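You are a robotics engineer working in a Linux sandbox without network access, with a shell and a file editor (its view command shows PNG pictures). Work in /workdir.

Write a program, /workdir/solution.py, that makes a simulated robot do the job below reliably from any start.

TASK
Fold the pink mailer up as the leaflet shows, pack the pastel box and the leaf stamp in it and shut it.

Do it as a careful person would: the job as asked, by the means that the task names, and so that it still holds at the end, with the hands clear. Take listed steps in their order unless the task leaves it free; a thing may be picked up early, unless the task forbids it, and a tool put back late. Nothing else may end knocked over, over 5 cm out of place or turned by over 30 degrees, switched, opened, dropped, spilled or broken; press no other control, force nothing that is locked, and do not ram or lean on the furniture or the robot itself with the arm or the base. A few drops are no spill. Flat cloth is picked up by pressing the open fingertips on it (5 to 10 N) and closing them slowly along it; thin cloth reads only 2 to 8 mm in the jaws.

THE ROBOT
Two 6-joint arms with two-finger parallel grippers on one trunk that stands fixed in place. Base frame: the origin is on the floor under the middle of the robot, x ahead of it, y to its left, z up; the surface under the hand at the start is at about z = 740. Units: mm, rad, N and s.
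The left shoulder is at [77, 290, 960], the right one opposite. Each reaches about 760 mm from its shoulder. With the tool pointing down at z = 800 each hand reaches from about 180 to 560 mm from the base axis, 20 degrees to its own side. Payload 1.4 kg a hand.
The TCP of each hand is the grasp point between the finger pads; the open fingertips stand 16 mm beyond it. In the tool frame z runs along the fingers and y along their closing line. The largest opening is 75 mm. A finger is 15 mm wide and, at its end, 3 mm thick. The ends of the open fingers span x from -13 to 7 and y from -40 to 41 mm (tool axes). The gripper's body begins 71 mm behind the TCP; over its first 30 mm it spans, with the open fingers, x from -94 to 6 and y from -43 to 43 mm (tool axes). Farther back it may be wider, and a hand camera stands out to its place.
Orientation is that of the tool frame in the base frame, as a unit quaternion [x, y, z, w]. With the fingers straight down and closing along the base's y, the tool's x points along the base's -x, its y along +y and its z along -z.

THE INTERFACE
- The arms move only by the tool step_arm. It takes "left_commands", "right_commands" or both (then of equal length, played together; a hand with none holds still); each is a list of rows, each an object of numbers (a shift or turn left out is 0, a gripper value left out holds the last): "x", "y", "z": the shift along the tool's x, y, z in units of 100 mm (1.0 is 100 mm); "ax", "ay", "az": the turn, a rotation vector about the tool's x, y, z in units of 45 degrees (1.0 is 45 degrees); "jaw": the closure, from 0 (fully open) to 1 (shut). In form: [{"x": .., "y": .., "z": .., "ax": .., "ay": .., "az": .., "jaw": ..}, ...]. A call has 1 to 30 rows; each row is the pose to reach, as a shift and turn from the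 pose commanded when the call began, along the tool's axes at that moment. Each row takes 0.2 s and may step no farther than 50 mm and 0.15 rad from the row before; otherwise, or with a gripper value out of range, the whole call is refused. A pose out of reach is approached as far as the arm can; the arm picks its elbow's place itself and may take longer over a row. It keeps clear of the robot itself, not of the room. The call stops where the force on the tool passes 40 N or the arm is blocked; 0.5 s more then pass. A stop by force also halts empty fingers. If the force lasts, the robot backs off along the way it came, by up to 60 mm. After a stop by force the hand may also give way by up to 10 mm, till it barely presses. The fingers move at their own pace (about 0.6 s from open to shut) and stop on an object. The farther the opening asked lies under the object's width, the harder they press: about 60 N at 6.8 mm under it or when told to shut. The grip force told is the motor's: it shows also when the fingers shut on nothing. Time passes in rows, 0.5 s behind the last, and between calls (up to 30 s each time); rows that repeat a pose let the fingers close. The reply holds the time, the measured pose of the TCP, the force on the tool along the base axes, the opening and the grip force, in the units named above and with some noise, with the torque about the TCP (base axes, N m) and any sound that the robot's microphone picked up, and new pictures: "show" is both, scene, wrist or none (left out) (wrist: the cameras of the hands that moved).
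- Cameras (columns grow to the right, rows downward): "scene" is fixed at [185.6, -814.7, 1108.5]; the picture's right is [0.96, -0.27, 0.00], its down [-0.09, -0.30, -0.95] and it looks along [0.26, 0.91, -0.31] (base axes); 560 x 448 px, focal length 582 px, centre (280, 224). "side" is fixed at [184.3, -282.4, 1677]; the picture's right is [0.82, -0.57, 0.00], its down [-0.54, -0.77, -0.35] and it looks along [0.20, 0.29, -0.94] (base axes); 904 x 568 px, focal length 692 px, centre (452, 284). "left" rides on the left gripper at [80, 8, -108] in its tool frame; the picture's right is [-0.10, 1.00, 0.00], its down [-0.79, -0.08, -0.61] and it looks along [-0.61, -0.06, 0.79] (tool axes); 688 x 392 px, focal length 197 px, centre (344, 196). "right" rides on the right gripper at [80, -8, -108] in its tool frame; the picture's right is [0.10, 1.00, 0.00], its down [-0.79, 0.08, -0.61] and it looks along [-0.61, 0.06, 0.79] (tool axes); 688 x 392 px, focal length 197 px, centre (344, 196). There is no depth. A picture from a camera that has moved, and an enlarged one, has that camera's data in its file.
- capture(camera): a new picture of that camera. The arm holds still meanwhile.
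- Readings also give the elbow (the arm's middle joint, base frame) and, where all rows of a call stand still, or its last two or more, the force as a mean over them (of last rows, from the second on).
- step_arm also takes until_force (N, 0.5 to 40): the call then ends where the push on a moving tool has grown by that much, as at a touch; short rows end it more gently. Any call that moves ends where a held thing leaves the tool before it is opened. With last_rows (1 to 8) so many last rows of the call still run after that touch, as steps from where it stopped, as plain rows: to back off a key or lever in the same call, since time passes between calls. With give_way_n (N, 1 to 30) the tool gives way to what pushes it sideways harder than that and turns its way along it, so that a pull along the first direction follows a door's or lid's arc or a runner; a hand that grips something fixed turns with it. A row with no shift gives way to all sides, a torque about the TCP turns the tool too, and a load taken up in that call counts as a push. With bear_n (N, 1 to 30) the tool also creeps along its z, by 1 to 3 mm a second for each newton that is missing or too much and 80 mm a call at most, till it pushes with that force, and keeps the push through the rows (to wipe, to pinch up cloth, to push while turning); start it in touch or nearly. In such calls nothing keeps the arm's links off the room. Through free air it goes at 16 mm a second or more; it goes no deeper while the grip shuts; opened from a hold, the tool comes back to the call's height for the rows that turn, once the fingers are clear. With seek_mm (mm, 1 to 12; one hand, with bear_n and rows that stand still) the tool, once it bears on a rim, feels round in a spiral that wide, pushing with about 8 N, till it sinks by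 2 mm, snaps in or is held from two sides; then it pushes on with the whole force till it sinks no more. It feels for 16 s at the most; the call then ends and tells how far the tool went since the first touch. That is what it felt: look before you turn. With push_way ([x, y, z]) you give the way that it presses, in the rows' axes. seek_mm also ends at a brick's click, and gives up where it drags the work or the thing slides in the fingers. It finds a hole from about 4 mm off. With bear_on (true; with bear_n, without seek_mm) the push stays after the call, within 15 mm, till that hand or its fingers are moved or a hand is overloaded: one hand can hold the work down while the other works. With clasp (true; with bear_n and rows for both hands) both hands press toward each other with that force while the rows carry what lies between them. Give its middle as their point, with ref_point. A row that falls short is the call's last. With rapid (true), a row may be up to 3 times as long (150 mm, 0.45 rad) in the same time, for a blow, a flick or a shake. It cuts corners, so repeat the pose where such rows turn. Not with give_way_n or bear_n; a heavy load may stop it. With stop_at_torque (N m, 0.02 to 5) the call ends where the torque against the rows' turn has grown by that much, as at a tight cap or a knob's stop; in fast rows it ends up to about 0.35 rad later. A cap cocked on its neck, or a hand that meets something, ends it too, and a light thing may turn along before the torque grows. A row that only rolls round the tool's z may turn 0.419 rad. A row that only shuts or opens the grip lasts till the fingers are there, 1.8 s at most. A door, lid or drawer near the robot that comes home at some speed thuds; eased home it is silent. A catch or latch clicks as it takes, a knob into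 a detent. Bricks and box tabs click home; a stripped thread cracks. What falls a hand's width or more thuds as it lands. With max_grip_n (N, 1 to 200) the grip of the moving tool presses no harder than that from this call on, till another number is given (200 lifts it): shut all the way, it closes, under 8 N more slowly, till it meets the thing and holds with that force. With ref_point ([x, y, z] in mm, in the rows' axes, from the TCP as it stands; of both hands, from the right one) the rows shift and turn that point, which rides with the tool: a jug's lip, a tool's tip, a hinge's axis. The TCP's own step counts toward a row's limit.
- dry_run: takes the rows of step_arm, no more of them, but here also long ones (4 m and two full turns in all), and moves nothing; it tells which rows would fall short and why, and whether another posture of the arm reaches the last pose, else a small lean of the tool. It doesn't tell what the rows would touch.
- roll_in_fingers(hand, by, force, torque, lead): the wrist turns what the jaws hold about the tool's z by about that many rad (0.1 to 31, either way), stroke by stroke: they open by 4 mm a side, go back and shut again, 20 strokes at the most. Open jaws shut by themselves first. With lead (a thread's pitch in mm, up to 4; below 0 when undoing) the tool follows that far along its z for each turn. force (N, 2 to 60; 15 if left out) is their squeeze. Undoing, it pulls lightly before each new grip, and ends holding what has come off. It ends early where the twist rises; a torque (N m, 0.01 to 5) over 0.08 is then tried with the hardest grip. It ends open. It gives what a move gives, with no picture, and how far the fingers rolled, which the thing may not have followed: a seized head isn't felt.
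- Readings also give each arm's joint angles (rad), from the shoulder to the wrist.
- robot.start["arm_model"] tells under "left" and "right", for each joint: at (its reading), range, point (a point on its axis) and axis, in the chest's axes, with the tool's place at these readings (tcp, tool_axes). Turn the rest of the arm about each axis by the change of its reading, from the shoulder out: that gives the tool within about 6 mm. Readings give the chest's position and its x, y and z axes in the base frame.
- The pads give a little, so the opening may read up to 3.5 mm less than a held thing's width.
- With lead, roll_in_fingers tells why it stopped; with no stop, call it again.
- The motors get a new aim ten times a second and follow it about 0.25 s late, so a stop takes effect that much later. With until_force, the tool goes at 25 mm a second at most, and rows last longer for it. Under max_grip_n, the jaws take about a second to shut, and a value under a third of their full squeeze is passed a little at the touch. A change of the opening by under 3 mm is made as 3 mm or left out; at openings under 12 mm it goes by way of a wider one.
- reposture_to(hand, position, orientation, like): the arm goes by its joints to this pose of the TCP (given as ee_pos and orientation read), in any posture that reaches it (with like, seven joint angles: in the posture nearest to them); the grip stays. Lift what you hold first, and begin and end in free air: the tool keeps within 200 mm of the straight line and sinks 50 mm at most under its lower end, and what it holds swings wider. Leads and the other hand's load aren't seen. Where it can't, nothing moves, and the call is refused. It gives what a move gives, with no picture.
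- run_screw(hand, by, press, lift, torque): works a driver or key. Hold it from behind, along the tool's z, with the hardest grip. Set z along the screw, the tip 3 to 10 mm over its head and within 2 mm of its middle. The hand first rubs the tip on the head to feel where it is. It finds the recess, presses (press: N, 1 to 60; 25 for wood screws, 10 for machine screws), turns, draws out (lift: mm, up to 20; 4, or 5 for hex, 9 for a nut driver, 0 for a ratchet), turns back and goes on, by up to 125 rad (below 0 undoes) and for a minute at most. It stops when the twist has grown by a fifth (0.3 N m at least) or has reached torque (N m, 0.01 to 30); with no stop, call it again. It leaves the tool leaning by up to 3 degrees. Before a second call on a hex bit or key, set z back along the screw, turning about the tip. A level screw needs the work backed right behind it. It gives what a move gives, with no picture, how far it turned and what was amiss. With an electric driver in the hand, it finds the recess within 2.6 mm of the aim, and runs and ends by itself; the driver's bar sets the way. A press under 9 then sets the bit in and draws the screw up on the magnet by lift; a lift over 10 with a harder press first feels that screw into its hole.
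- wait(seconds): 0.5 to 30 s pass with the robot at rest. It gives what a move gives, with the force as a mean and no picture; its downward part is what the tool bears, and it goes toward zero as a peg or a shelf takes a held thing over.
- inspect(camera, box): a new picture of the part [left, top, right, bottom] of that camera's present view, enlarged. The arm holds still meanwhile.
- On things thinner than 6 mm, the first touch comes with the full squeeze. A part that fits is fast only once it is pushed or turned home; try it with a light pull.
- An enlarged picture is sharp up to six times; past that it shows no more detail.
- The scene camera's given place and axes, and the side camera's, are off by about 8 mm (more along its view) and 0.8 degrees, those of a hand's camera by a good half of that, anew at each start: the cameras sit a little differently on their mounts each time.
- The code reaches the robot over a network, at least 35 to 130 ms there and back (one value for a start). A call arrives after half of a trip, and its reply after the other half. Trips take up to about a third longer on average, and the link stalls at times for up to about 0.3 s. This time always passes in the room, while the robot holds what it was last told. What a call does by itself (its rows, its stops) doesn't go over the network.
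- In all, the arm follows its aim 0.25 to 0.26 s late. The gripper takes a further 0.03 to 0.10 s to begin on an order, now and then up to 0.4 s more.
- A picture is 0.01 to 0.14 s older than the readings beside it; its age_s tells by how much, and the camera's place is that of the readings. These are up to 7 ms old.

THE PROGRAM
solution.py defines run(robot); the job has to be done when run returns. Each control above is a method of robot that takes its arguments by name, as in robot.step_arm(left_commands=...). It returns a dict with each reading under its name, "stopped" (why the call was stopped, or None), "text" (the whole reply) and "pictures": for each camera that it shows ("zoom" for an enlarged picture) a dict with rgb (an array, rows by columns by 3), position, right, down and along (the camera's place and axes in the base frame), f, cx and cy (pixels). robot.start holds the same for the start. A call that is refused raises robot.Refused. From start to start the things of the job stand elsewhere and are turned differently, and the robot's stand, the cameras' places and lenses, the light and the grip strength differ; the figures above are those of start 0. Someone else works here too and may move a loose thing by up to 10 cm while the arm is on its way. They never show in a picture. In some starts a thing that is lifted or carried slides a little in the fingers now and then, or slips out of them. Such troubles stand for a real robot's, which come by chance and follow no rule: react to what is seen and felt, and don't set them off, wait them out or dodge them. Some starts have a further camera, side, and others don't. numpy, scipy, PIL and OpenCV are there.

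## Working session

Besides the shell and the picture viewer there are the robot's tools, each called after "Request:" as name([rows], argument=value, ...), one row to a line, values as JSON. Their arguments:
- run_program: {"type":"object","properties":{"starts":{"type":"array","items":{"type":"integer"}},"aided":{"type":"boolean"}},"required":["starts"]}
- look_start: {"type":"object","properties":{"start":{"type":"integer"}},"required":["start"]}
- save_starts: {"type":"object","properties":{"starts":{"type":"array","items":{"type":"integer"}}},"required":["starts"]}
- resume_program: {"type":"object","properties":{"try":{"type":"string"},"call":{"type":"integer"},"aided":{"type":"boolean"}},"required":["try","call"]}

Start 0 reads:
t: 0.0
left_ee_pos: [306.1, 131.9, 985.8]
left_orientation: [0.002, 1.0, -0.007, 0.0]
left_ft_force: [-0.9, 0.3, 0.5]
left_torque: [-0.04, 0.02, -0.01]
left_gripper_width: 74.9
left_gripper_force: 0.1
left_joint angles: [0.52, 0.236, 0.0, 1.538, 1.36, 1.559, 0.515]
left_elbow: [130.9, 258.9, 1216.9]
right_ee_pos: [358.6, -165.2, 953.3]
right_orientation: [-0.001, 1.0, 0.007, 0.004]
right_ft_force: [0.0, -0.1, -0.6]
right_torque: [0.0, -0.02, 0.05]
right_gripper_width: 74.9
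right_gripper_force: 0.0
right_joint angles: [0.37, 0.361, 0.0, 1.499, 1.269, 1.56, 0.368]
right_elbow: [166.1, -258.9, 1206.7]
chest position: [0.1, -0.0, 960.0]
chest axes: [[1.0, 0.0, 0.0], [0.0, 1.0, 0.0], [0.0, 0.0, 1.0]]
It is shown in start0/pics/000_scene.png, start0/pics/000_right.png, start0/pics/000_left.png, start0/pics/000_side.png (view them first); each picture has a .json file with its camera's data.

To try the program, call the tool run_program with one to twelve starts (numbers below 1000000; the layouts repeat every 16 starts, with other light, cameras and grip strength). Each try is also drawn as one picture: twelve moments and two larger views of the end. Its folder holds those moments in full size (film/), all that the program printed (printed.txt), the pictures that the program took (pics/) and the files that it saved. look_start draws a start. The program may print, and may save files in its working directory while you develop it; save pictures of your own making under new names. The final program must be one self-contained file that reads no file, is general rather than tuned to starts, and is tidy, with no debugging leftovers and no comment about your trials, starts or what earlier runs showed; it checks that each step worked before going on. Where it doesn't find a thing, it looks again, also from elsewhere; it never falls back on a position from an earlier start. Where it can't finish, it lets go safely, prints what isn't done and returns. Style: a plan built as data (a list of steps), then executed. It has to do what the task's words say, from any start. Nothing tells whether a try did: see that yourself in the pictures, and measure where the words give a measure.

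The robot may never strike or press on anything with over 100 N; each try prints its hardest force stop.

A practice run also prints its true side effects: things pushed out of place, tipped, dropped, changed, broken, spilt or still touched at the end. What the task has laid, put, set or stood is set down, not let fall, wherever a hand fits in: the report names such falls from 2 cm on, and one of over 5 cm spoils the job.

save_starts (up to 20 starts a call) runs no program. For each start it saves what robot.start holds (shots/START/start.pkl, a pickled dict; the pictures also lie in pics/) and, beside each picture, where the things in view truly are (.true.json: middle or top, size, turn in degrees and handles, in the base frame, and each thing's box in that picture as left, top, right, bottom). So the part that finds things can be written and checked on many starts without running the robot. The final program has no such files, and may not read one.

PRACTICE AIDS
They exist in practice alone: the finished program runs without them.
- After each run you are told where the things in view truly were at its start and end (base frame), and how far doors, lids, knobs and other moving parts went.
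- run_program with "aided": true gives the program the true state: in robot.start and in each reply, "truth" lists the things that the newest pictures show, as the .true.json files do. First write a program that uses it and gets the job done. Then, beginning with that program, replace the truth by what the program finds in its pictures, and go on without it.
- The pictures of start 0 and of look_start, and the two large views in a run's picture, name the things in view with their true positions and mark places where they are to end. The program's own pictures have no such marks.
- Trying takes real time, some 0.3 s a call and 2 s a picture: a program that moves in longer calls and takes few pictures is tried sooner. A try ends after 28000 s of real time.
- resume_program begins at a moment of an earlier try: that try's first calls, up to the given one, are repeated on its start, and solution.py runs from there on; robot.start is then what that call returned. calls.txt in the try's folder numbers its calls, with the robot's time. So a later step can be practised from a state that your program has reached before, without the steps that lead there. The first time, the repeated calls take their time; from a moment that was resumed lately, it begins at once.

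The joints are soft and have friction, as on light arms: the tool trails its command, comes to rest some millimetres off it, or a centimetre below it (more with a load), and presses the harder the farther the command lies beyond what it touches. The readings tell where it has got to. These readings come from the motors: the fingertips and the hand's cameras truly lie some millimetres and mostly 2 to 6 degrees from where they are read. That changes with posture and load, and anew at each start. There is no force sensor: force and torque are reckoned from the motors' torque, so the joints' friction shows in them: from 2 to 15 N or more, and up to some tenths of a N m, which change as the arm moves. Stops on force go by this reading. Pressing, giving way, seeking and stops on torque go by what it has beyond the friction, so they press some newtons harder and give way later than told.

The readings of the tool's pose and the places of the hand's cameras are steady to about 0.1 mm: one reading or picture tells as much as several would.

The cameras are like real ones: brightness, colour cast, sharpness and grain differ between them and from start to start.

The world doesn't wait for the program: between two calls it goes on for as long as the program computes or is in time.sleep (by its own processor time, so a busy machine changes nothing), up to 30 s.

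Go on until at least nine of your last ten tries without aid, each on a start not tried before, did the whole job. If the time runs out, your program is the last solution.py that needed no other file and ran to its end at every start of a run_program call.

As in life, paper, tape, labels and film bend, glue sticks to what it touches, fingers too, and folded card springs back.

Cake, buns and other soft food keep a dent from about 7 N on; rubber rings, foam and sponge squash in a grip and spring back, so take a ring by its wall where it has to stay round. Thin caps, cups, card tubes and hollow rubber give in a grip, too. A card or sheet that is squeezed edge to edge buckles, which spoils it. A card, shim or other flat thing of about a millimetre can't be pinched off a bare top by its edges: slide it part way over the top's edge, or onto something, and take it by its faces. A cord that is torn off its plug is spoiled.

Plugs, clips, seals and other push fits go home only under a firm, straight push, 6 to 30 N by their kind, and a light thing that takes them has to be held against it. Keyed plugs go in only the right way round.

```bash
cd /workdir; ls -laR . | head -50; cat start0/pics/*.json; nproc; free -g; python3 --version
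```

```text
.:
total 16
drwxr-xr-x  4 agent agent 4096 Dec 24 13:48 .
drwxr-xr-x 22 root  root  4096 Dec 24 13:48 ..
drwxr-xr-x  2 agent agent 4096 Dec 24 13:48 pics
drwxr-xr-x  3 agent agent 4096 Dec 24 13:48 start0

./pics:
total 8
drwxr-xr-x 2 agent agent 4096 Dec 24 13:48 .
drwxr-xr-x 4 agent agent 4096 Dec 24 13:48 ..

./start0:
total 12
drwxr-xr-x 3 agent agent 4096 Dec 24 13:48 .
drwxr-xr-x 4 agent agent 4096 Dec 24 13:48 ..
drwxr-xr-x 2 agent agent 4096 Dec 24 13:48 pics

./start0/pics:
total 1696
drwxr-xr-x 2 agent agent   4096 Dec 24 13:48 .
drwxr-xr-x 3 agent agent   4096 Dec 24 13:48 ..
-rw-r--r-- 1 agent agent    198 Jan  1  1970 000_left.json
-rw-r--r-- 1 agent agent 351195 Jan  1  1970 000_left.png
-rw-r--r-- 1 agent agent    196 Jan  1  1970 000_right.json
-rw-r--r-- 1 agent agent 371921 Jan  1  1970 000_right.png
-rw-r--r-- 1 agent agent    196 Jan  1  1970 000_scene.json
-rw-r--r-- 1 agent agent 306395 Jan  1  1970 000_scene.png
-rw-r--r-- 1 agent agent    196 Jan  1  1970 000_side.json
-rw-r--r-- 1 agent agent 678408 Jan  1  1970 000_side.png
{"position": [226.5, 141.1, 1093.8], "right": [0.1023, 0.9946, -0.0146], "down": [0.7862, -0.0718, 0.6138], "along": [0.6094, -0.0743, -0.7894], "f": 197.4, "cx": 344.0, "cy": 196.0, "age_s": 0.031}{"position": [278.2, -175.1, 1060.9], "right": [-0.0992, 0.995, 0.0133], "down": [0.7827, 0.0698, 0.6185], "along": [0.6144, 0.0717, -0.7858], "f": 197.4, "cx": 344.0, "cy": 196.0, "age_s": 0.024}{"position": [185.6, -814.7, 1108.5], "right": [0.9624, -0.2717, 0.0], "down": [-0.0852, -0.3017, -0.9496], "along": [0.258, 0.9138, -0.3135], "f": 581.7, "cx": 280.0, "cy": 224.0, "age_s": 0.025}{"position": [184.3, -282.4, 1677.0], "right": [0.8183, -0.5748, 0.0], "down": [-0.5379, -0.7657, -0.3527], "along": [0.2027, 0.2886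, -0.9357], "f": 691.7, "cx": 452.0, "cy": 284.0, "age_s": 0.03}2
               total        used        free      shared  buff/cache   available
Mem:               3           0           3           0           0           3
Swap:              0           0           0
Python 3.13.15
```

View /workdir/start0/pics/000_scene.png

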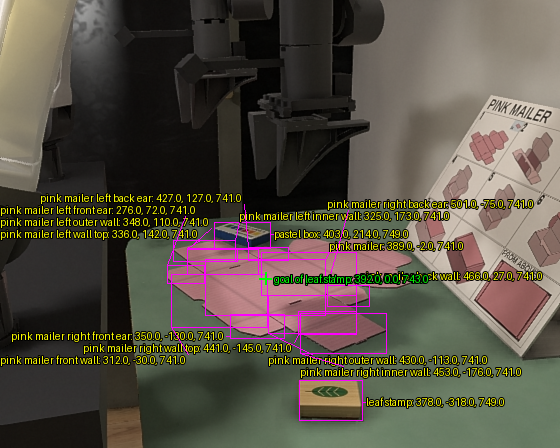

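View /workdir/start0/pics/000_side.png

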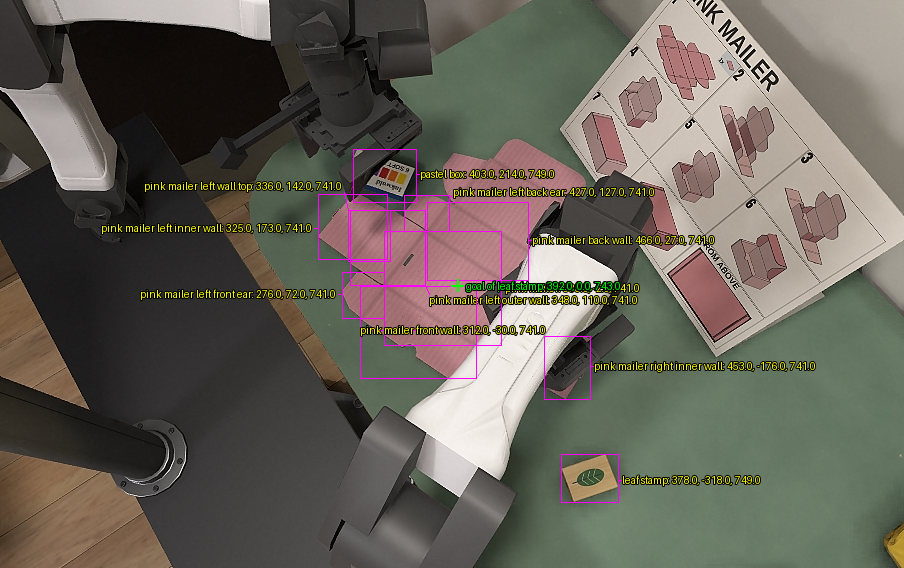

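View /workdir/start0/pics/000_left.png

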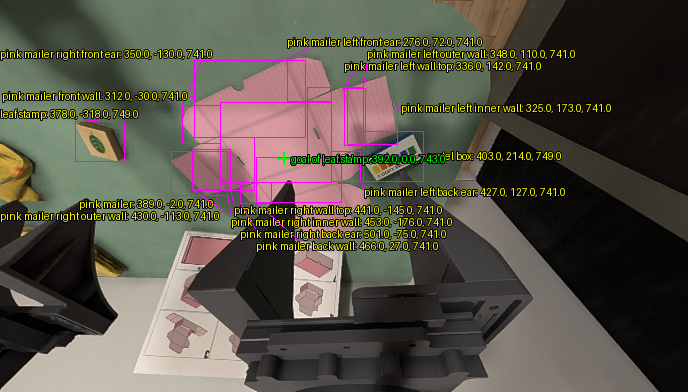

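View /workdir/start0/pics/000_right.png

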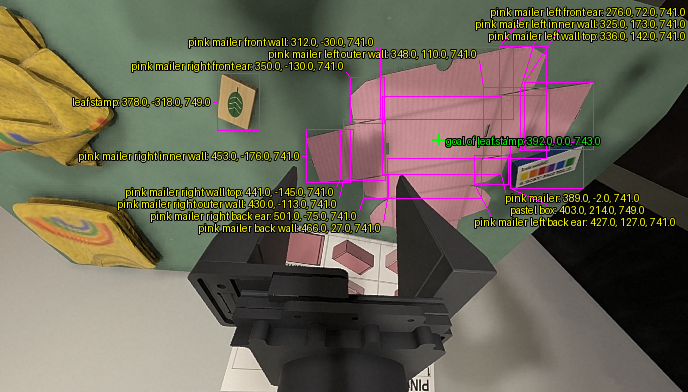

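Request:
save_starts(starts=[0,1,2,3,4,5,6,7,8,9,10,11,12,13,14,15])

```text
shots/0: start.pkl, pics/000_scene.true.json, pics/000_right.true.json, pics/000_left.true.json, pics/000_side.true.json
shots/1: start.pkl, pics/000_scene.true.json, pics/000_right.true.json, pics/000_left.true.json, pics/000_side.true.json
shots/2: start.pkl, pics/000_scene.true.json, pics/000_right.true.json, pics/000_left.true.json, pics/000_side.true.json
shots/3: start.pkl, pics/000_scene.true.json, pics/000_right.true.json, pics/000_left.true.json, pics/000_side.true.json
shots/4: start.pkl, pics/000_scene.true.json, pics/000_right.true.json, pics/000_left.true.json, pics/000_side.true.json
shots/5: start.pkl, pics/000_scene.true.json, pics/000_right.true.json, pics/000_left.true.json, pics/000_side.true.json
shots/6: start.pkl, pics/000_scene.true.json, pics/000_right.true.json, pics/000_left.true.json, pics/000_side.true.json
shots/7: start.pkl, pics/000_scene.true.json, pics/000_right.true.json, pics/000_left.true.json, pics/000_side.true.json
shots/8: start.pkl, pics/000_scene.true.json, pics/000_right.true.json, pics/000_left.true.json, pics/000_side.true.json
shots/9: start.pkl, pics/000_scene.true.json, pics/000_right.true.json, pics/000_left.true.json, pics/000_side.true.json
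shots/10: start.pkl, pics/000_scene.true.json, pics/000_right.true.json, pics/000_left.true.json, pics/000_side.true.json
shots/11: start.pkl, pics/000_scene.true.json, pics/000_right.true.json, pics/000_left.true.json, pics/000_side.true.json
shots/12: start.pkl, pics/000_scene.true.json, pics/000_right.true.json, pics/000_left.true.json, pics/000_side.true.json
shots/13: start.pkl, pics/000_scene.true.json, pics/000_right.true.json, pics/000_left.true.json, pics/000_side.true.json
shots/14: start.pkl, pics/000_scene.true.json, pics/000_right.true.json, pics/000_left.true.json, pics/000_side.true.json
shots/15: start.pkl, pics/000_scene.true.json, pics/000_right.true.json, pics/000_left.true.json, pics/000_side.true.json
```

```bash
cd /workdir; ls shots/0 shots/0/pics; cat shots/0/pics/000_side.true.json; echo; python3 -c "
import pickle
s=pickle.load(open('shots/0/start.pkl','rb'))
for k,v in s.items():
    if k=='pictures':
        for c,p in v.items(): print(c,{a:(b.shape if hasattr(b,'shape') else b) for a,b in p.items()})
    else: print(k,v)
"
```

```text
shots/0:
pics
start.pkl

shots/0/pics:
000_left.json
000_left.png
000_left.true.json
000_right.json
000_right.png
000_right.true.json
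000_scene.json
000_scene.png
000_scene.true.json
000_side.json
000_side.png
000_side.true.json
{"time_s": 0.0, "things": [{"name": "pink mailer", "centre": [389.0, -2.0, 741.0], "size": [176.0, 103.0, 3.0], "yaw": -70.0, "tilt": 0, "foot_top_z": [740.0, 743.0], "box": [384, 231, 501, 345]}, {"name": "pastel box", "centre": [403.0, 214.0, 749.0], "size": [96.0, 52.0, 18.0], "yaw": 124.0, "tilt": 0, "foot_top_z": [740.0, 758.0], "box": [353, 149, 416, 202]}, {"name": "pink mailer inside", "top": [392.0, 0.0, 743.0], "size": [132.0, 76.0], "yaw": -70.0}, {"name": "leaf stamp", "centre": [378.0, -318.0, 749.0], "size": [62.0, 44.0, 18.0], "yaw": -18.0, "tilt": 0, "foot_top_z": [740.0, 758.0], "box": [561, 454, 618, 502]}, {"name": "pink mailer right front ear", "centre": [350.0, -130.0, 741.0], "handles": [[359.0, -145.0, 741.0]], "moves": "turns", "axis": [-0.94, -0.34, 0.0], "pivot": [340.0, -110.0, 741.0], "now": -0.0, "shut_open": [90.0, 0.0]}, {"name": "pink mailer right wall top", "centre": [441.0, -145.0, 741.0], "moves": "turns", "axis": [-0.94, -0.34, 0.0], "pivot": [440.0, -142.0, 741.0], "now": -0.0, "shut_open": [90.0, 0.0]}, {"name": "pink mailer right outer wall", "centre": [430.0, -113.0, 741.0], "moves": "turns", "axis": [-0.94, -0.34, 0.0], "pivot": [419.0, -85.0, 741.0], "now": -0.0, "shut_open": [90.0, 0.0]}, {"name": "pink mailer right inner wall", "centre": [453.0, -176.0, 741.0], "handles": [[460.0, -197.0, 741.0]], "moves": "turns", "axis": [-0.94, -0.34, 0.0], "pivot": [442.0, -148.0, 741.0], "now": -0.0, "shut_open": [90.0, 0.0], "box": [544, 336, 590, 399]}, {"name": "pink mailer left wall top", "centre": [336.0, 142.0, 741.0], "moves": "turns", "axis": [0.94, 0.34, 0.0], "pivot": [337.0, 139.0, 741.0], "now": 0.0, "shut_open": [90.0, 0.0], "box": [348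, 210, 390, 261]}, {"name": "pink mailer left outer wall", "centre": [348.0, 110.0, 741.0], "moves": "turns", "axis": [0.94, 0.34, 0.0], "pivot": [358.0, 81.0, 741.0], "now": -0.0, "shut_open": [90.0, 0.0], "box": [350, 210, 425, 285]}, {"name": "pink mailer left inner wall", "centre": [325.0, 173.0, 741.0], "handles": [[317.0, 194.0, 741.0]], "moves": "turns", "axis": [0.94, 0.34, 0.0], "pivot": [335.0, 145.0, 741.0], "now": 0.0, "shut_open": [90.0, 0.0], "box": [318, 194, 387, 259]}, {"name": "pink mailer left front ear", "centre": [276.0, 72.0, 741.0], "handles": [[274.0, 89.0, 741.0]], "moves": "turns", "axis": [0.94, 0.34, 0.0], "pivot": [282.0, 50.0, 741.0], "now": -0.0, "shut_open": [90.0, 0.0], "box": [342, 272, 384, 318]}, {"name": "pink mailer front wall", "centre": [312.0, -30.0, 741.0], "moves": "turns", "axis": [-0.34, 0.94, 0.0], "pivot": [340.0, -19.0, 741.0], "now": 0.0, "shut_open": [90.0, 0.0], "box": [360, 286, 476, 378]}, {"name": "pink mailer right back ear", "centre": [501.0, -75.0, 741.0], "handles": [[503.0, -92.0, 741.0]], "moves": "turns", "axis": [-0.94, -0.34, 0.0], "pivot": [496.0, -53.0, 741.0], "now": 0.0, "shut_open": [90.0, 0.0]}, {"name": "pink mailer left back ear", "centre": [427.0, 127.0, 741.0], "handles": [[418.0, 142.0, 741.0]], "moves": "turns", "axis": [0.94, 0.34, 0.0], "pivot": [437.0, 107.0, 741.0], "now": 0.0, "shut_open": [90.0, 0.0], "box": [404, 195, 449, 231]}, {"name": "pink mailer back wall", "centre": [466.0, 27.0, 741.0], "moves": "turns", "axis": [0.34, -0.94, 0.0], "pivot": [437.0, 16.0, 741.0], "now": -0.0, "shut_open": [90.0, 0.0], "box": [427, 202, 528, 280]}]}
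stopped None
text t: 0.0
left_ee_pos: [306.1, 131.9, 985.8]
left_orientation: [0.002, 1.0, -0.007, 0.0]
left_ft_force: [-0.9, 0.3, 0.5]
left_torque: [-0.04, 0.02, -0.01]
left_gripper_width: 74.9
left_gripper_force: 0.1
left_joint angles: [0.52, 0.236, 0.0, 1.538, 1.36, 1.559, 0.515]
left_elbow: [130.9, 258.9, 1216.9]
right_ee_pos: [358.6, -165.2, 953.3]
right_orientation: [-0.001, 1.0, 0.007, 0.004]
right_ft_force: [0.0, -0.1, -0.6]
right_torque: [0.0, -0.02, 0.05]
right_gripper_width: 74.9
right_gripper_force: 0.0
right_joint angles: [0.37, 0.361, 0.0, 1.499, 1.269, 1.56, 0.368]
right_elbow: [166.1, -258.9, 1206.7]
chest position: [0.1, -0.0, 960.0]
chest axes: [[1.0, 0.0, 0.0], [0.0, 1.0, 0.0], [0.0, 0.0, 1.0]]
t 0.0
left_ee_pos [306.1, 131.9, 985.8]
left_orientation [0.002, 1.0, -0.007, 0.0]
left_ft_force [-0.9, 0.3, 0.5]
left_torque [-0.04, 0.02, -0.01]
left_gripper_width 74.9
left_gripper_force 0.1
left_joint angles [0.52, 0.236, 0.0, 1.538, 1.36, 1.559, 0.515]
left_elbow [130.9, 258.9, 1216.9]
right_ee_pos [358.6, -165.2, 953.3]
right_orientation [-0.001, 1.0, 0.007, 0.004]
right_ft_force [0.0, -0.1, -0.6]
right_torque [0.0, -0.02, 0.05]
right_gripper_width 74.9
right_gripper_force 0.0
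right_joint angles [0.37, 0.361, 0.0, 1.499, 1.269, 1.56, 0.368]
right_elbow [166.1, -258.9, 1206.7]
chest position [0.1, -0.0, 960.0]
chest axes [[1.0, 0.0, 0.0], [0.0, 1.0, 0.0], [0.0, 0.0, 1.0]]
scene {'position': (3,), 'right': (3,), 'down': (3,), 'along': (3,), 'f': 581.7, 'cx': 280.0, 'cy': 224.0, 'age_s': 0.025, 'rgb': (448, 560, 3)}
right {'position': (3,), 'right': (3,), 'down': (3,), 'along': (3,), 'f': 197.4, 'cx': 344.0, 'cy': 196.0, 'age_s': 0.024, 'rgb': (392, 688, 3)}
left {'position': (3,), 'right': (3,), 'down': (3,), 'along': (3,), 'f': 197.4, 'cx': 344.0, 'cy': 196.0, 'age_s': 0.031, 'rgb': (392, 688, 3)}
side {'position': (3,), 'right': (3,), 'down': (3,), 'along': (3,), 'f': 691.7, 'cx': 452.0, 'cy': 284.0, 'age_s': 0.03, 'rgb': (568, 904, 3)}
arm_model {'left': {'at': [0.51941, 0.23562, 0.0, 1.53798, 1.36048, 1.5584, 0.51522], 'range': [[-2.58309, 3.01942], [-1.53589, 2.05949], [0.0, 0.0], [0.03491, 3.05433], [-1.53589, 1.53589], [0.03491, 3.10669], [-2.05949, 2.05949]], 'point': [[60.0, 300.0, -40.9], [77.4, 290.1, 0.0], [77.4, 290.1, 0.0], [130.8, 259.5, 256.7], [349.7, 134.4, 266.1], [384.5, 114.5, 192.4], [350.2, 133.6, 156.8]], 'axis': [[0.0, 0.0, -1.0], [0.4963, 0.8681, 0.0], [0.0, 0.0, 0.0], [0.4963, 0.8681, 0.0], [0.4963, 0.8681, 0.0], [0.8681, -0.4963, 0.0075], [-0.0004, 0.0145, 0.9999]], 'slides': [False, False, False, False, False, False, False], 'tcp': [306.2, 131.9, 25.8], 'tool_axes': [[-1.0, 0.0043, -0.0004], [0.0043, 0.9999, -0.0145], [0.0004, -0.0145, -0.9999]]}, 'right': {'at': [0.37001, 0.36198, 0.0, 1.50011, 1.26833, 1.55998, 0.36757], 'range': [[-2.58309, 3.01942], [-1.53589, 2.05949], [0.0, 0.0], [0.03491, 3.05433], [-1.53589, 1.53589], [0.03491, 3.10669], [-2.05949, 2.05949]], 'point': [[60.0, -300.0, -40.9], [78.6, -292.7, 0.0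], [78.6, -292.7, 0.0], [165.8, -258.9, 246.9], [400.7, -167.9, 234.0], [438.3, -153.3, 160.5], [401.7, -167.1, 124.7]], 'axis': [[0.0, 0.0, 1.0], [-0.3616, 0.9323, 0.0], [0.0, 0.0, 0.0], [-0.3616, 0.9323, 0.0], [-0.3616, 0.9323, 0.0], [-0.9323, -0.3616, -0.0113], [0.0066, 0.0141, -0.9999]], 'slides': [False, False, False, False, False, False, False], 'tcp': [358.6, -165.3, -6.6], 'tool_axes': [[-1.0, -0.0023, -0.0067], [-0.0024, 0.9999, 0.0141], [0.0066, 0.0141, -0.9999]]}}
```

```bash
cd /workdir; mkdir -p tools; cat > tools/summ.py <<'E'
import json,glob,pickle
for s in range(16):
    T={}
    for f in glob.glob(f'shots/{s}/pics/*.true.json'):
        for t in json.load(open(f))['things']:
            T[t['name']]=t
    st=pickle.load(open(f'shots/{s}/start.pkl','rb'))
    print(s, list(st['pictures']), st['left_ee_pos'], st['right_ee_pos'], st['chest position'])
    for n,t in T.items():
        if 'size' in t: print('   ',n,t.get('centre',t.get('top')),t['size'],t['yaw'],t.get('foot_top_z'))
    print('    parts:',[n.replace('mailer ','') for n,t in T.items() if 'size' not in t])
E
python3 tools/summ.py
```

```text
0 ['scene', 'right', 'left', 'side'] [306.1, 131.9, 985.8] [358.6, -165.2, 953.3] [0.1, -0.0, 960.0]
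    pink mailer [389.0, -2.0, 741.0] [176.0, 103.0, 3.0] -70.0 [740.0, 743.0]
    pastel box [403.0, 214.0, 749.0] [96.0, 52.0, 18.0] 124.0 [740.0, 758.0]
    pink mailer inside [392.0, 0.0, 743.0] [132.0, 76.0] -70.0 None
    leaf stamp [378.0, -318.0, 749.0] [62.0, 44.0, 18.0] -18.0 [740.0, 758.0]
    parts: ['pink right front ear', 'pink right wall top', 'pink right outer wall', 'pink right inner wall', 'pink left wall top', 'pink left outer wall', 'pink left inner wall', 'pink left front ear', 'pink front wall', 'pink right back ear', 'pink left back ear', 'pink back wall']
1 ['scene', 'right', 'left', 'side'] [269.6, 57.7, 953.1] [345.8, -258.7, 953.0] [0.2, -0.0, 959.9]
    pink mailer [324.0, -104.0, 741.0] [176.0, 103.0, 3.0] -112.0 [740.0, 743.0]
    pastel box [292.0, 233.0, 749.0] [96.0, 52.0, 18.0] -56.0 [740.0, 758.0]
    pink mailer inside [327.0, -105.0, 743.0] [132.0, 76.0] -112.0 None
    leaf stamp [366.0, -348.0, 749.0] [62.0, 44.0, 18.0] -19.0 [740.0, 758.0]
    parts: ['pink left front ear', 'pink right back ear', 'pink right outer wall', 'pink right wall top', 'pink right lid wing', 'pink right inner wall', 'pink left outer wall', 'pink left wall top', 'pink left inner wall', 'pink front wall', 'pink back wall', 'pink lid']
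2 ['scene', 'right', 'left', 'side'] [311.7, 117.7, 978.1] [308.7, -126.7, 954.4] [0.1, 0.1, 959.9]
    pink mailer [435.0, -46.0, 741.0] [176.0, 103.0, 3.0] -65.0 [740.0, 743.0]
    pastel box [500.0, 301.0, 749.0] [96.0, 52.0, 18.0] -116.0 [740.0, 758.0]
    pink mailer inside [439.0, -45.0, 743.0] [132.0, 76.0] -65.0 None
    leaf stamp [542.0, -297.0, 749.0] [62.0, 44.0, 18.0] -4.0 [740.0, 758.0]
    parts: ['pink front wall', 'pink left inner wall', 'pink right front ear', 'pink left wall top', 'pink left outer wall', 'pink left front ear', 'pink right outer wall', 'pink left back ear', 'pink right wall top', 'pink right inner wall', 'pink back wall', 'pink right back ear']
3 ['scene', 'right', 'left', 'side'] [319.2, 108.3, 954.4] [340.5, -199.3, 953.6] [0.2, 0.1, 959.9]
    pink mailer [375.0, -65.0, 741.0] [176.0, 103.0, 3.0] -95.0 [740.0, 743.0]
    pastel box [371.0, 290.0, 749.0] [96.0, 52.0, 18.0] -29.0 [740.0, 758.0]
    pink mailer inside [379.0, -66.0, 743.0] [132.0, 76.0] -95.0 None
    leaf stamp [412.0, -328.0, 749.0] [62.0, 44.0, 18.0] -77.0 [740.0, 758.0]
    parts: ['pink right wall top', 'pink right outer wall', 'pink right inner wall', 'pink right front ear', 'pink left front ear', 'pink left inner wall', 'pink left wall top', 'pink left outer wall', 'pink right back ear', 'pink front wall', 'pink left back ear', 'pink back wall']
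4 ['scene', 'right', 'left', 'side'] [320.5, 94.9, 955.4] [324.5, -224.8, 953.7] [0.0, 0.1, 959.9]
    pink mailer [253.0, -47.0, 741.0] [176.0, 103.0, 3.0] -113.0 [740.0, 743.0]
    pastel box [300.0, 261.0, 749.0] [96.0, 52.0, 18.0] -157.0 [740.0, 758.0]
    pink mailer inside [257.0, -49.0, 743.0] [132.0, 76.0] -113.0 None
    leaf stamp [315.0, -364.0, 749.0] [62.0, 44.0, 18.0] 52.0 [740.0, 758.0]
    parts: ['pink left wall top', 'pink left inner wall', 'pink right lid wing', 'pink left outer wall', 'pink right back ear', 'pink left back ear', 'pink left front ear', 'pink right outer wall', 'pink right wall top', 'pink lid', 'pink right inner wall', 'pink back wall']
5 ['scene', 'right', 'left', 'side'] [248.5, 484.5, 952.6] [277.3, -448.2, 952.3] [0.0, 0.1, 959.9]
    pink mailer [475.0, 0.0, 741.0] [176.0, 103.0, 3.0] -54.0 [740.0, 743.0]
    pastel box [535.0, 397.0, 749.0] [96.0, 52.0, 18.0] -69.0 [740.0, 758.0]
    pink mailer inside [478.0, 2.0, 743.0] [132.0, 76.0] -54.0 None
    leaf stamp [515.0, -195.0, 749.0] [62.0, 44.0, 18.0] -39.0 [740.0, 758.0]
    parts: ['yellow t-shirt', 'pink left inner wall', 'pink right front ear', 'pink left wall top']
6 ['scene', 'right', 'left', 'side'] [272.4, -9.3, 955.3] [334.8, -374.8, 953.5] [0.1, 0.1, 960.0]
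    pink mailer [271.0, -161.0, 741.0] [176.0, 103.0, 3.0] -129.0 [740.0, 743.0]
    pastel box [322.0, 187.0, 749.0] [96.0, 52.0, 18.0] -80.0 [740.0, 758.0]
    pink mailer inside [274.0, -164.0, 743.0] [132.0, 76.0] -129.0 None
    leaf stamp [374.0, -430.0, 749.0] [62.0, 44.0, 18.0] -163.0 [740.0, 758.0]
    parts: ['pink left front ear', 'pink right lid wing', 'pink left outer wall', 'pink left wall top', 'pink right back ear', 'pink front wall', 'pink left inner wall', 'pink lid', 'pink tuck flap', 'pink back wall', 'pink left back ear', 'pink right outer wall']
7 ['scene', 'right', 'left', 'side'] [275.4, 14.8, 954.9] [258.5, -590.3, 954.4] [-0.0, 0.1, 960.0]
    pink mailer [358.0, -120.0, 741.0] [176.0, 103.0, 3.0] -117.0 [740.0, 743.0]
    pastel box [412.0, 232.0, 749.0] [96.0, 52.0, 18.0] 66.0 [740.0, 758.0]
    pink mailer inside [362.0, -122.0, 743.0] [132.0, 76.0] -117.0 None
    leaf stamp [380.0, -402.0, 749.0] [62.0, 44.0, 18.0] -27.0 [740.0, 758.0]
    parts: ['pink left front ear', 'pink front wall', 'pink left outer wall', 'yellow t-shirt', 'pink left wall top', 'pink left inner wall', 'pink right front ear', 'pink left back ear', 'pink back wall', 'pink right outer wall', 'pink right wall top', 'pink left lid wing']
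8 ['scene', 'right', 'left', 'side'] [280.4, 438.8, 951.5] [326.7, -220.5, 1007.1] [-0.1, 0.0, 959.9]
    pink mailer [404.0, -44.0, 741.0] [176.0, 103.0, 3.0] -95.0 [740.0, 743.0]
    pastel box [470.0, 231.0, 749.0] [96.0, 52.0, 18.0] 173.0 [740.0, 758.0]
    pink mailer inside [408.0, -45.0, 743.0] [132.0, 76.0] -95.0 None
    leaf stamp [451.0, -342.0, 749.0] [62.0, 44.0, 18.0] 173.0 [740.0, 758.0]
    parts: ['pink right inner wall', 'pink right wall top', 'pink right front ear', 'pink right outer wall', 'pink right back ear', 'pink front wall', 'pink back wall', 'pink right lid wing', 'pink lid', 'pink left inner wall', 'pink left front ear', 'pink left outer wall']
9 ['scene', 'right', 'left', 'side'] [256.5, 475.7, 998.1] [313.5, -113.0, 953.8] [-0.0, 0.1, 960.1]
    pink mailer [373.0, 29.0, 741.0] [176.0, 103.0, 3.0] -110.0 [740.0, 743.0]
    pastel box [479.0, 321.0, 749.0] [96.0, 52.0, 18.0] -139.0 [740.0, 758.0]
    pink mailer inside [377.0, 28.0, 743.0] [132.0, 76.0] -110.0 None
    leaf stamp [497.0, -303.0, 749.0] [62.0, 44.0, 18.0] 50.0 [740.0, 758.0]
    parts: ['pink right wall top', 'pink right inner wall', 'pink right outer wall', 'pink right front ear', 'pink right back ear', 'pink front wall', 'pink right lid wing', 'pink back wall', 'pink lid', 'pink left front ear', 'pink left outer wall', 'pink left back ear']
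10 ['scene', 'right', 'left', 'side'] [290.6, 415.2, 950.8] [272.4, -578.9, 953.6] [-0.1, -0.1, 960.0]
    pink mailer [381.0, -99.0, 741.0] [176.0, 103.0, 3.0] -71.0 [740.0, 743.0]
    pastel box [464.0, 224.0, 749.0] [96.0, 52.0, 18.0] 102.0 [740.0, 758.0]
    pink mailer inside [385.0, -97.0, 743.0] [132.0, 76.0] -71.0 None
    leaf stamp [415.0, -385.0, 749.0] [62.0, 44.0, 18.0] 61.0 [740.0, 758.0]
    parts: ['yellow t-shirt', 'pink left inner wall', 'pink right inner wall', 'pink right front ear', 'pink right wall top', 'pink left wall top', 'pink right outer wall']
11 ['scene', 'right', 'left', 'side'] [277.4, 445.8, 950.4] [248.6, -483.2, 951.8] [0.0, 0.1, 959.8]
    pink mailer [477.0, -16.0, 741.0] [176.0, 103.0, 3.0] -58.0 [740.0, 743.0]
    pastel box [500.0, 221.0, 749.0] [96.0, 52.0, 18.0] 154.0 [740.0, 758.0]
    pink mailer inside [480.0, -14.0, 743.0] [132.0, 76.0] -58.0 None
    leaf stamp [511.0, -395.0, 749.0] [62.0, 44.0, 18.0] -20.0 [740.0, 758.0]
    parts: ['yellow t-shirt', 'pink left inner wall', 'pink left wall top', 'pink left outer wall', 'pink right front ear', 'pink left back ear']
12 ['scene', 'right', 'left', 'side'] [262.3, 466.9, 952.1] [326.8, -524.0, 953.2] [0.2, -0.0, 959.9]
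    pink mailer [442.0, 13.0, 741.0] [176.0, 103.0, 3.0] -60.0 [740.0, 743.0]
    pastel box [514.0, 311.0, 749.0] [96.0, 52.0, 18.0] -84.0 [740.0, 758.0]
    pink mailer inside [445.0, 15.0, 743.0] [132.0, 76.0] -60.0 None
    leaf stamp [540.0, -353.0, 749.0] [62.0, 44.0, 18.0] 123.0 [740.0, 758.0]
    parts: ['yellow t-shirt', 'pink left inner wall', 'pink left wall top', 'pink left outer wall', 'pink left back ear', 'pink left lid wing']
13 ['scene', 'right', 'left', 'side'] [289.8, 165.8, 986.5] [324.2, -75.2, 953.5] [-0.2, 0.1, 959.9]
    pink mailer [480.0, 21.0, 741.0] [176.0, 103.0, 3.0] -127.0 [740.0, 743.0]
    pastel box [537.0, 380.0, 749.0] [96.0, 52.0, 18.0] -165.0 [740.0, 758.0]
    pink mailer inside [483.0, 18.0, 743.0] [132.0, 76.0] -127.0 None
    leaf stamp [479.0, -209.0, 749.0] [62.0, 44.0, 18.0] -104.0 [740.0, 758.0]
    parts: ['pink right front ear', 'pink right inner wall', 'pink right wall top', 'pink right outer wall', 'pink right back ear', 'pink front wall', 'pink back wall', 'pink left front ear', 'pink right lid wing', 'pink lid', 'pink left outer wall', 'pink left wall top']
14 ['scene', 'right', 'left', 'side'] [225.9, 494.9, 1015.2] [258.7, -82.4, 1005.9] [0.2, 0.1, 960.0]
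    pink mailer [316.0, 75.0, 741.0] [176.0, 103.0, 3.0] -101.0 [740.0, 743.0]
    pastel box [353.0, 379.0, 749.0] [96.0, 52.0, 18.0] 86.0 [740.0, 758.0]
    pink mailer inside [320.0, 74.0, 743.0] [132.0, 76.0] -101.0 None
    leaf stamp [362.0, -282.0, 749.0] [62.0, 44.0, 18.0] -84.0 [740.0, 758.0]
    parts: ['pink right wall top', 'pink right inner wall', 'pink right outer wall', 'pink right front ear', 'pink right back ear', 'pink front wall', 'pink right lid wing', 'pink back wall', 'pink lid', 'pink left inner wall', 'pink left front ear', 'pink left outer wall']
15 ['scene', 'right', 'left', 'side'] [260.1, 90.2, 1020.4] [316.7, -540.6, 954.8] [-0.1, 0.0, 960.1]
    pink mailer [387.0, -31.0, 741.0] [176.0, 103.0, 3.0] -69.0 [740.0, 743.0]
    pastel box [442.0, 305.0, 749.0] [96.0, 52.0, 18.0] -114.0 [740.0, 758.0]
    pink mailer inside [391.0, -30.0, 743.0] [132.0, 76.0] -69.0 None
    leaf stamp [400.0, -322.0, 749.0] [62.0, 44.0, 18.0] -44.0 [740.0, 758.0]
    parts: ['yellow t-shirt', 'pink left front ear', 'pink left wall top', 'pink left inner wall', 'pink left outer wall', 'pink front wall', 'pink left back ear', 'pink back wall', 'pink left lid wing', 'pink right front ear', 'pink right outer wall', 'pink lid']
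```

```bash
cd /workdir; cat > tools/mont.py <<'E'
import sys
from PIL import Image, ImageDraw
def mont(files,out,cols,w=None,labels=None):
    ims=[Image.open(f).convert('RGB') if isinstance(f,str) else f for f in files]
    if w: ims=[i.resize((w,int(i.height*w/i.width)),Image.LANCZOS) for i in ims]
    W=max(i.width for i in ims);H=max(i.height for i in ims)
    rows=(len(ims)+cols-1)//cols
    M=Image.new('RGB',(W*cols,H*rows))
    d=ImageDraw.Draw(M)
    for k,i in enumerate(ims):
        M.paste(i,((k%cols)*W,(k//cols)*H))
        l=labels[k] if labels else (files[k] if isinstance(files[k],str) else str(k))
        d.text(((k%cols)*W+3,(k//cols)*H+3),l[-40:],fill=(255,255,0))
    M.save(out)
if __name__=='__main__':
    mont(sys.argv[4:],sys.argv[1],int(sys.argv[2]),int(sys.argv[3]) or None)
E
mkdir -p v; python3 tools/mont.py v/side.png 4 500 $(for i in $(seq 0 15); do echo shots/$i/pics/000_side.png; done);  python3 tools/mont.py v/scene.png 4 500 $(for i in $(seq 0 15); do echo shots/$i/pics/000_scene.png; done)
```

```text
(no output)
```

View /workdir/v/side.png

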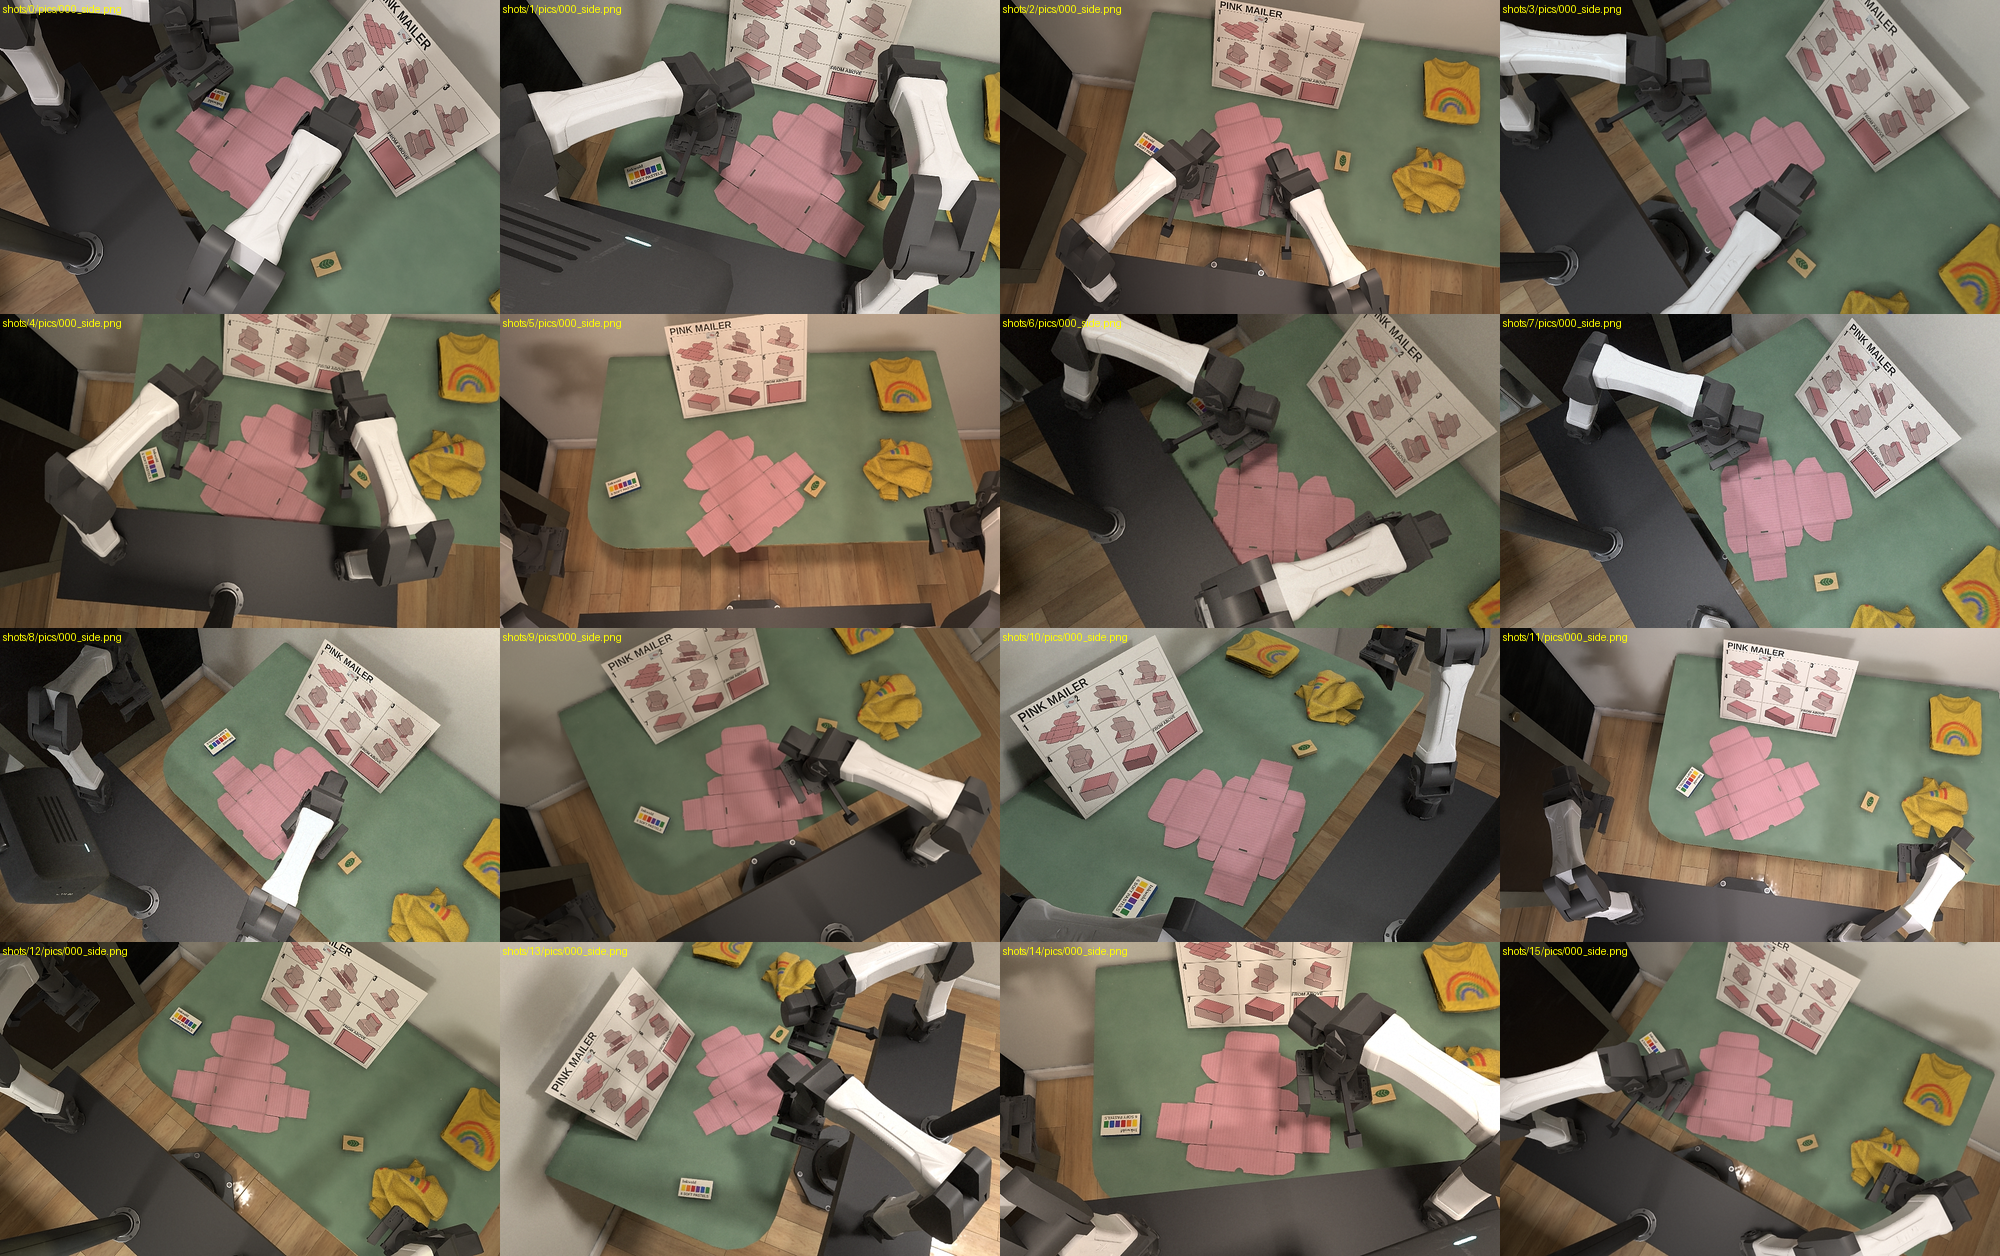

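View /workdir/v/scene.png

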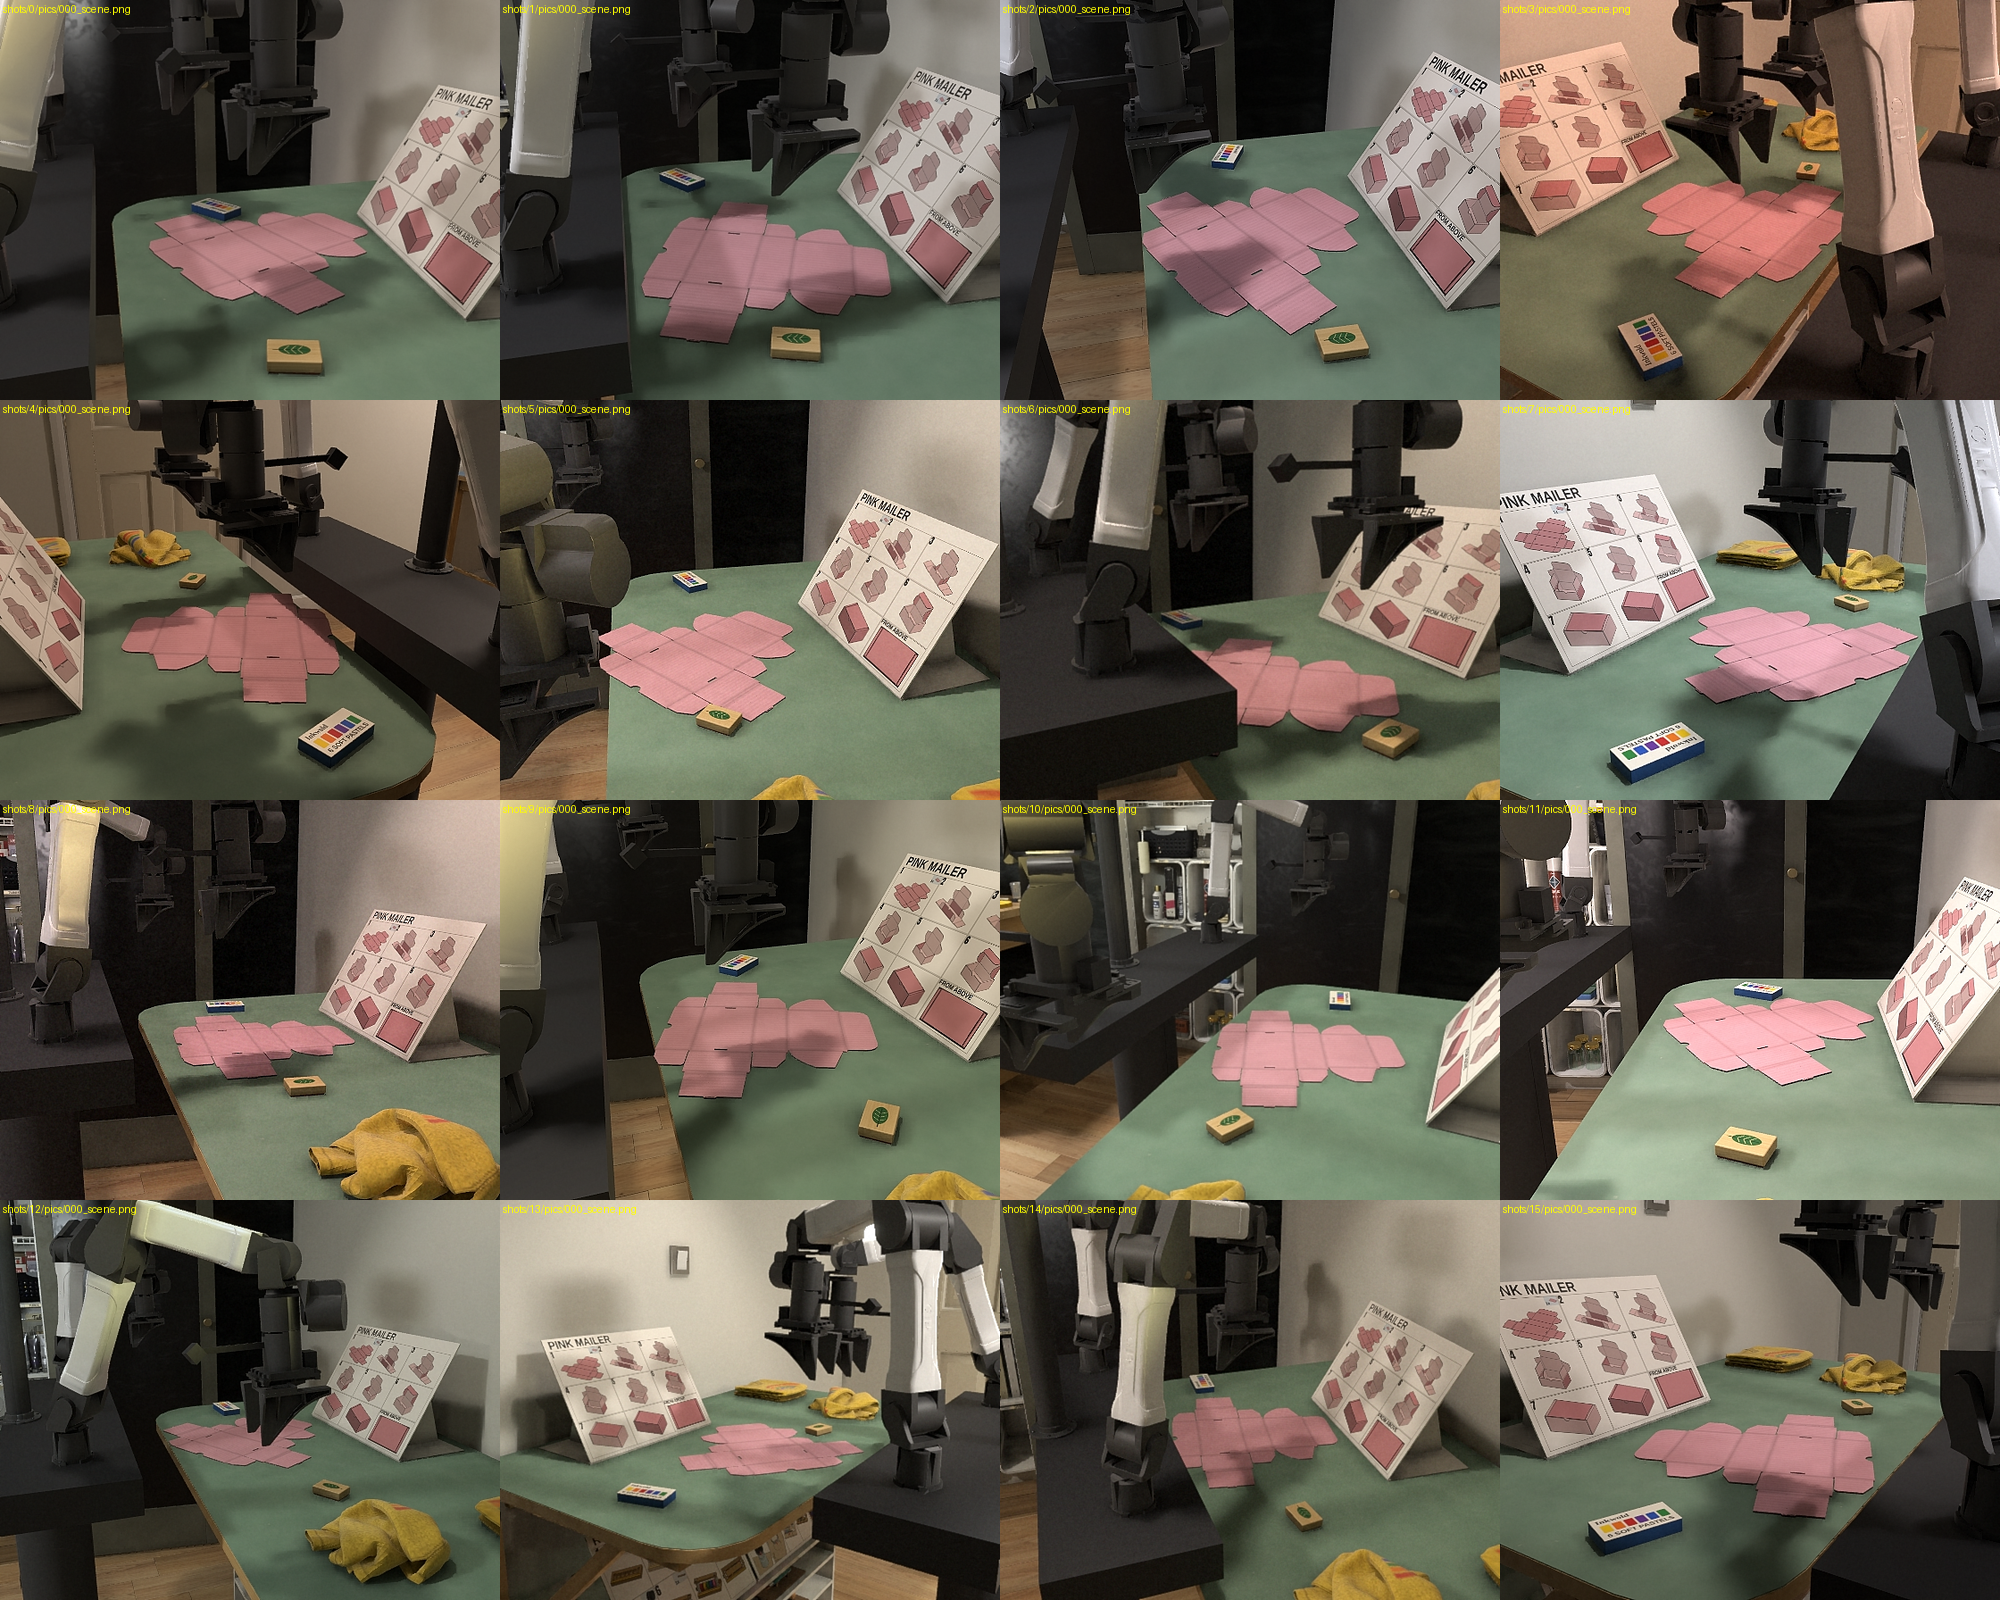

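```bash
cd /workdir; cat > solution.py <<'E'
import json
def run(robot):
    print(robot.start.get('truth'))
    r=robot.inspect(camera='side',box=[290,10,570,200])
    for b in ([300,20,400,100],[380,15,480,95],[460,10,560,90],[310,80,410,150],[385,75,485,145],[460,70,560,140],[320,125,420,195],[390,120,490,190],[460,115,560,185]):
        robot.inspect(camera='side',box=b)
    robot.inspect(camera='side',box=[310,195,590,455])
    robot.inspect(camera='side',box=[330,200,480,330])
    robot.inspect(camera='side',box=[430,230,580,360])
    robot.inspect(camera='side',box=[330,320,480,450])
E
```

```text
(no output)
```

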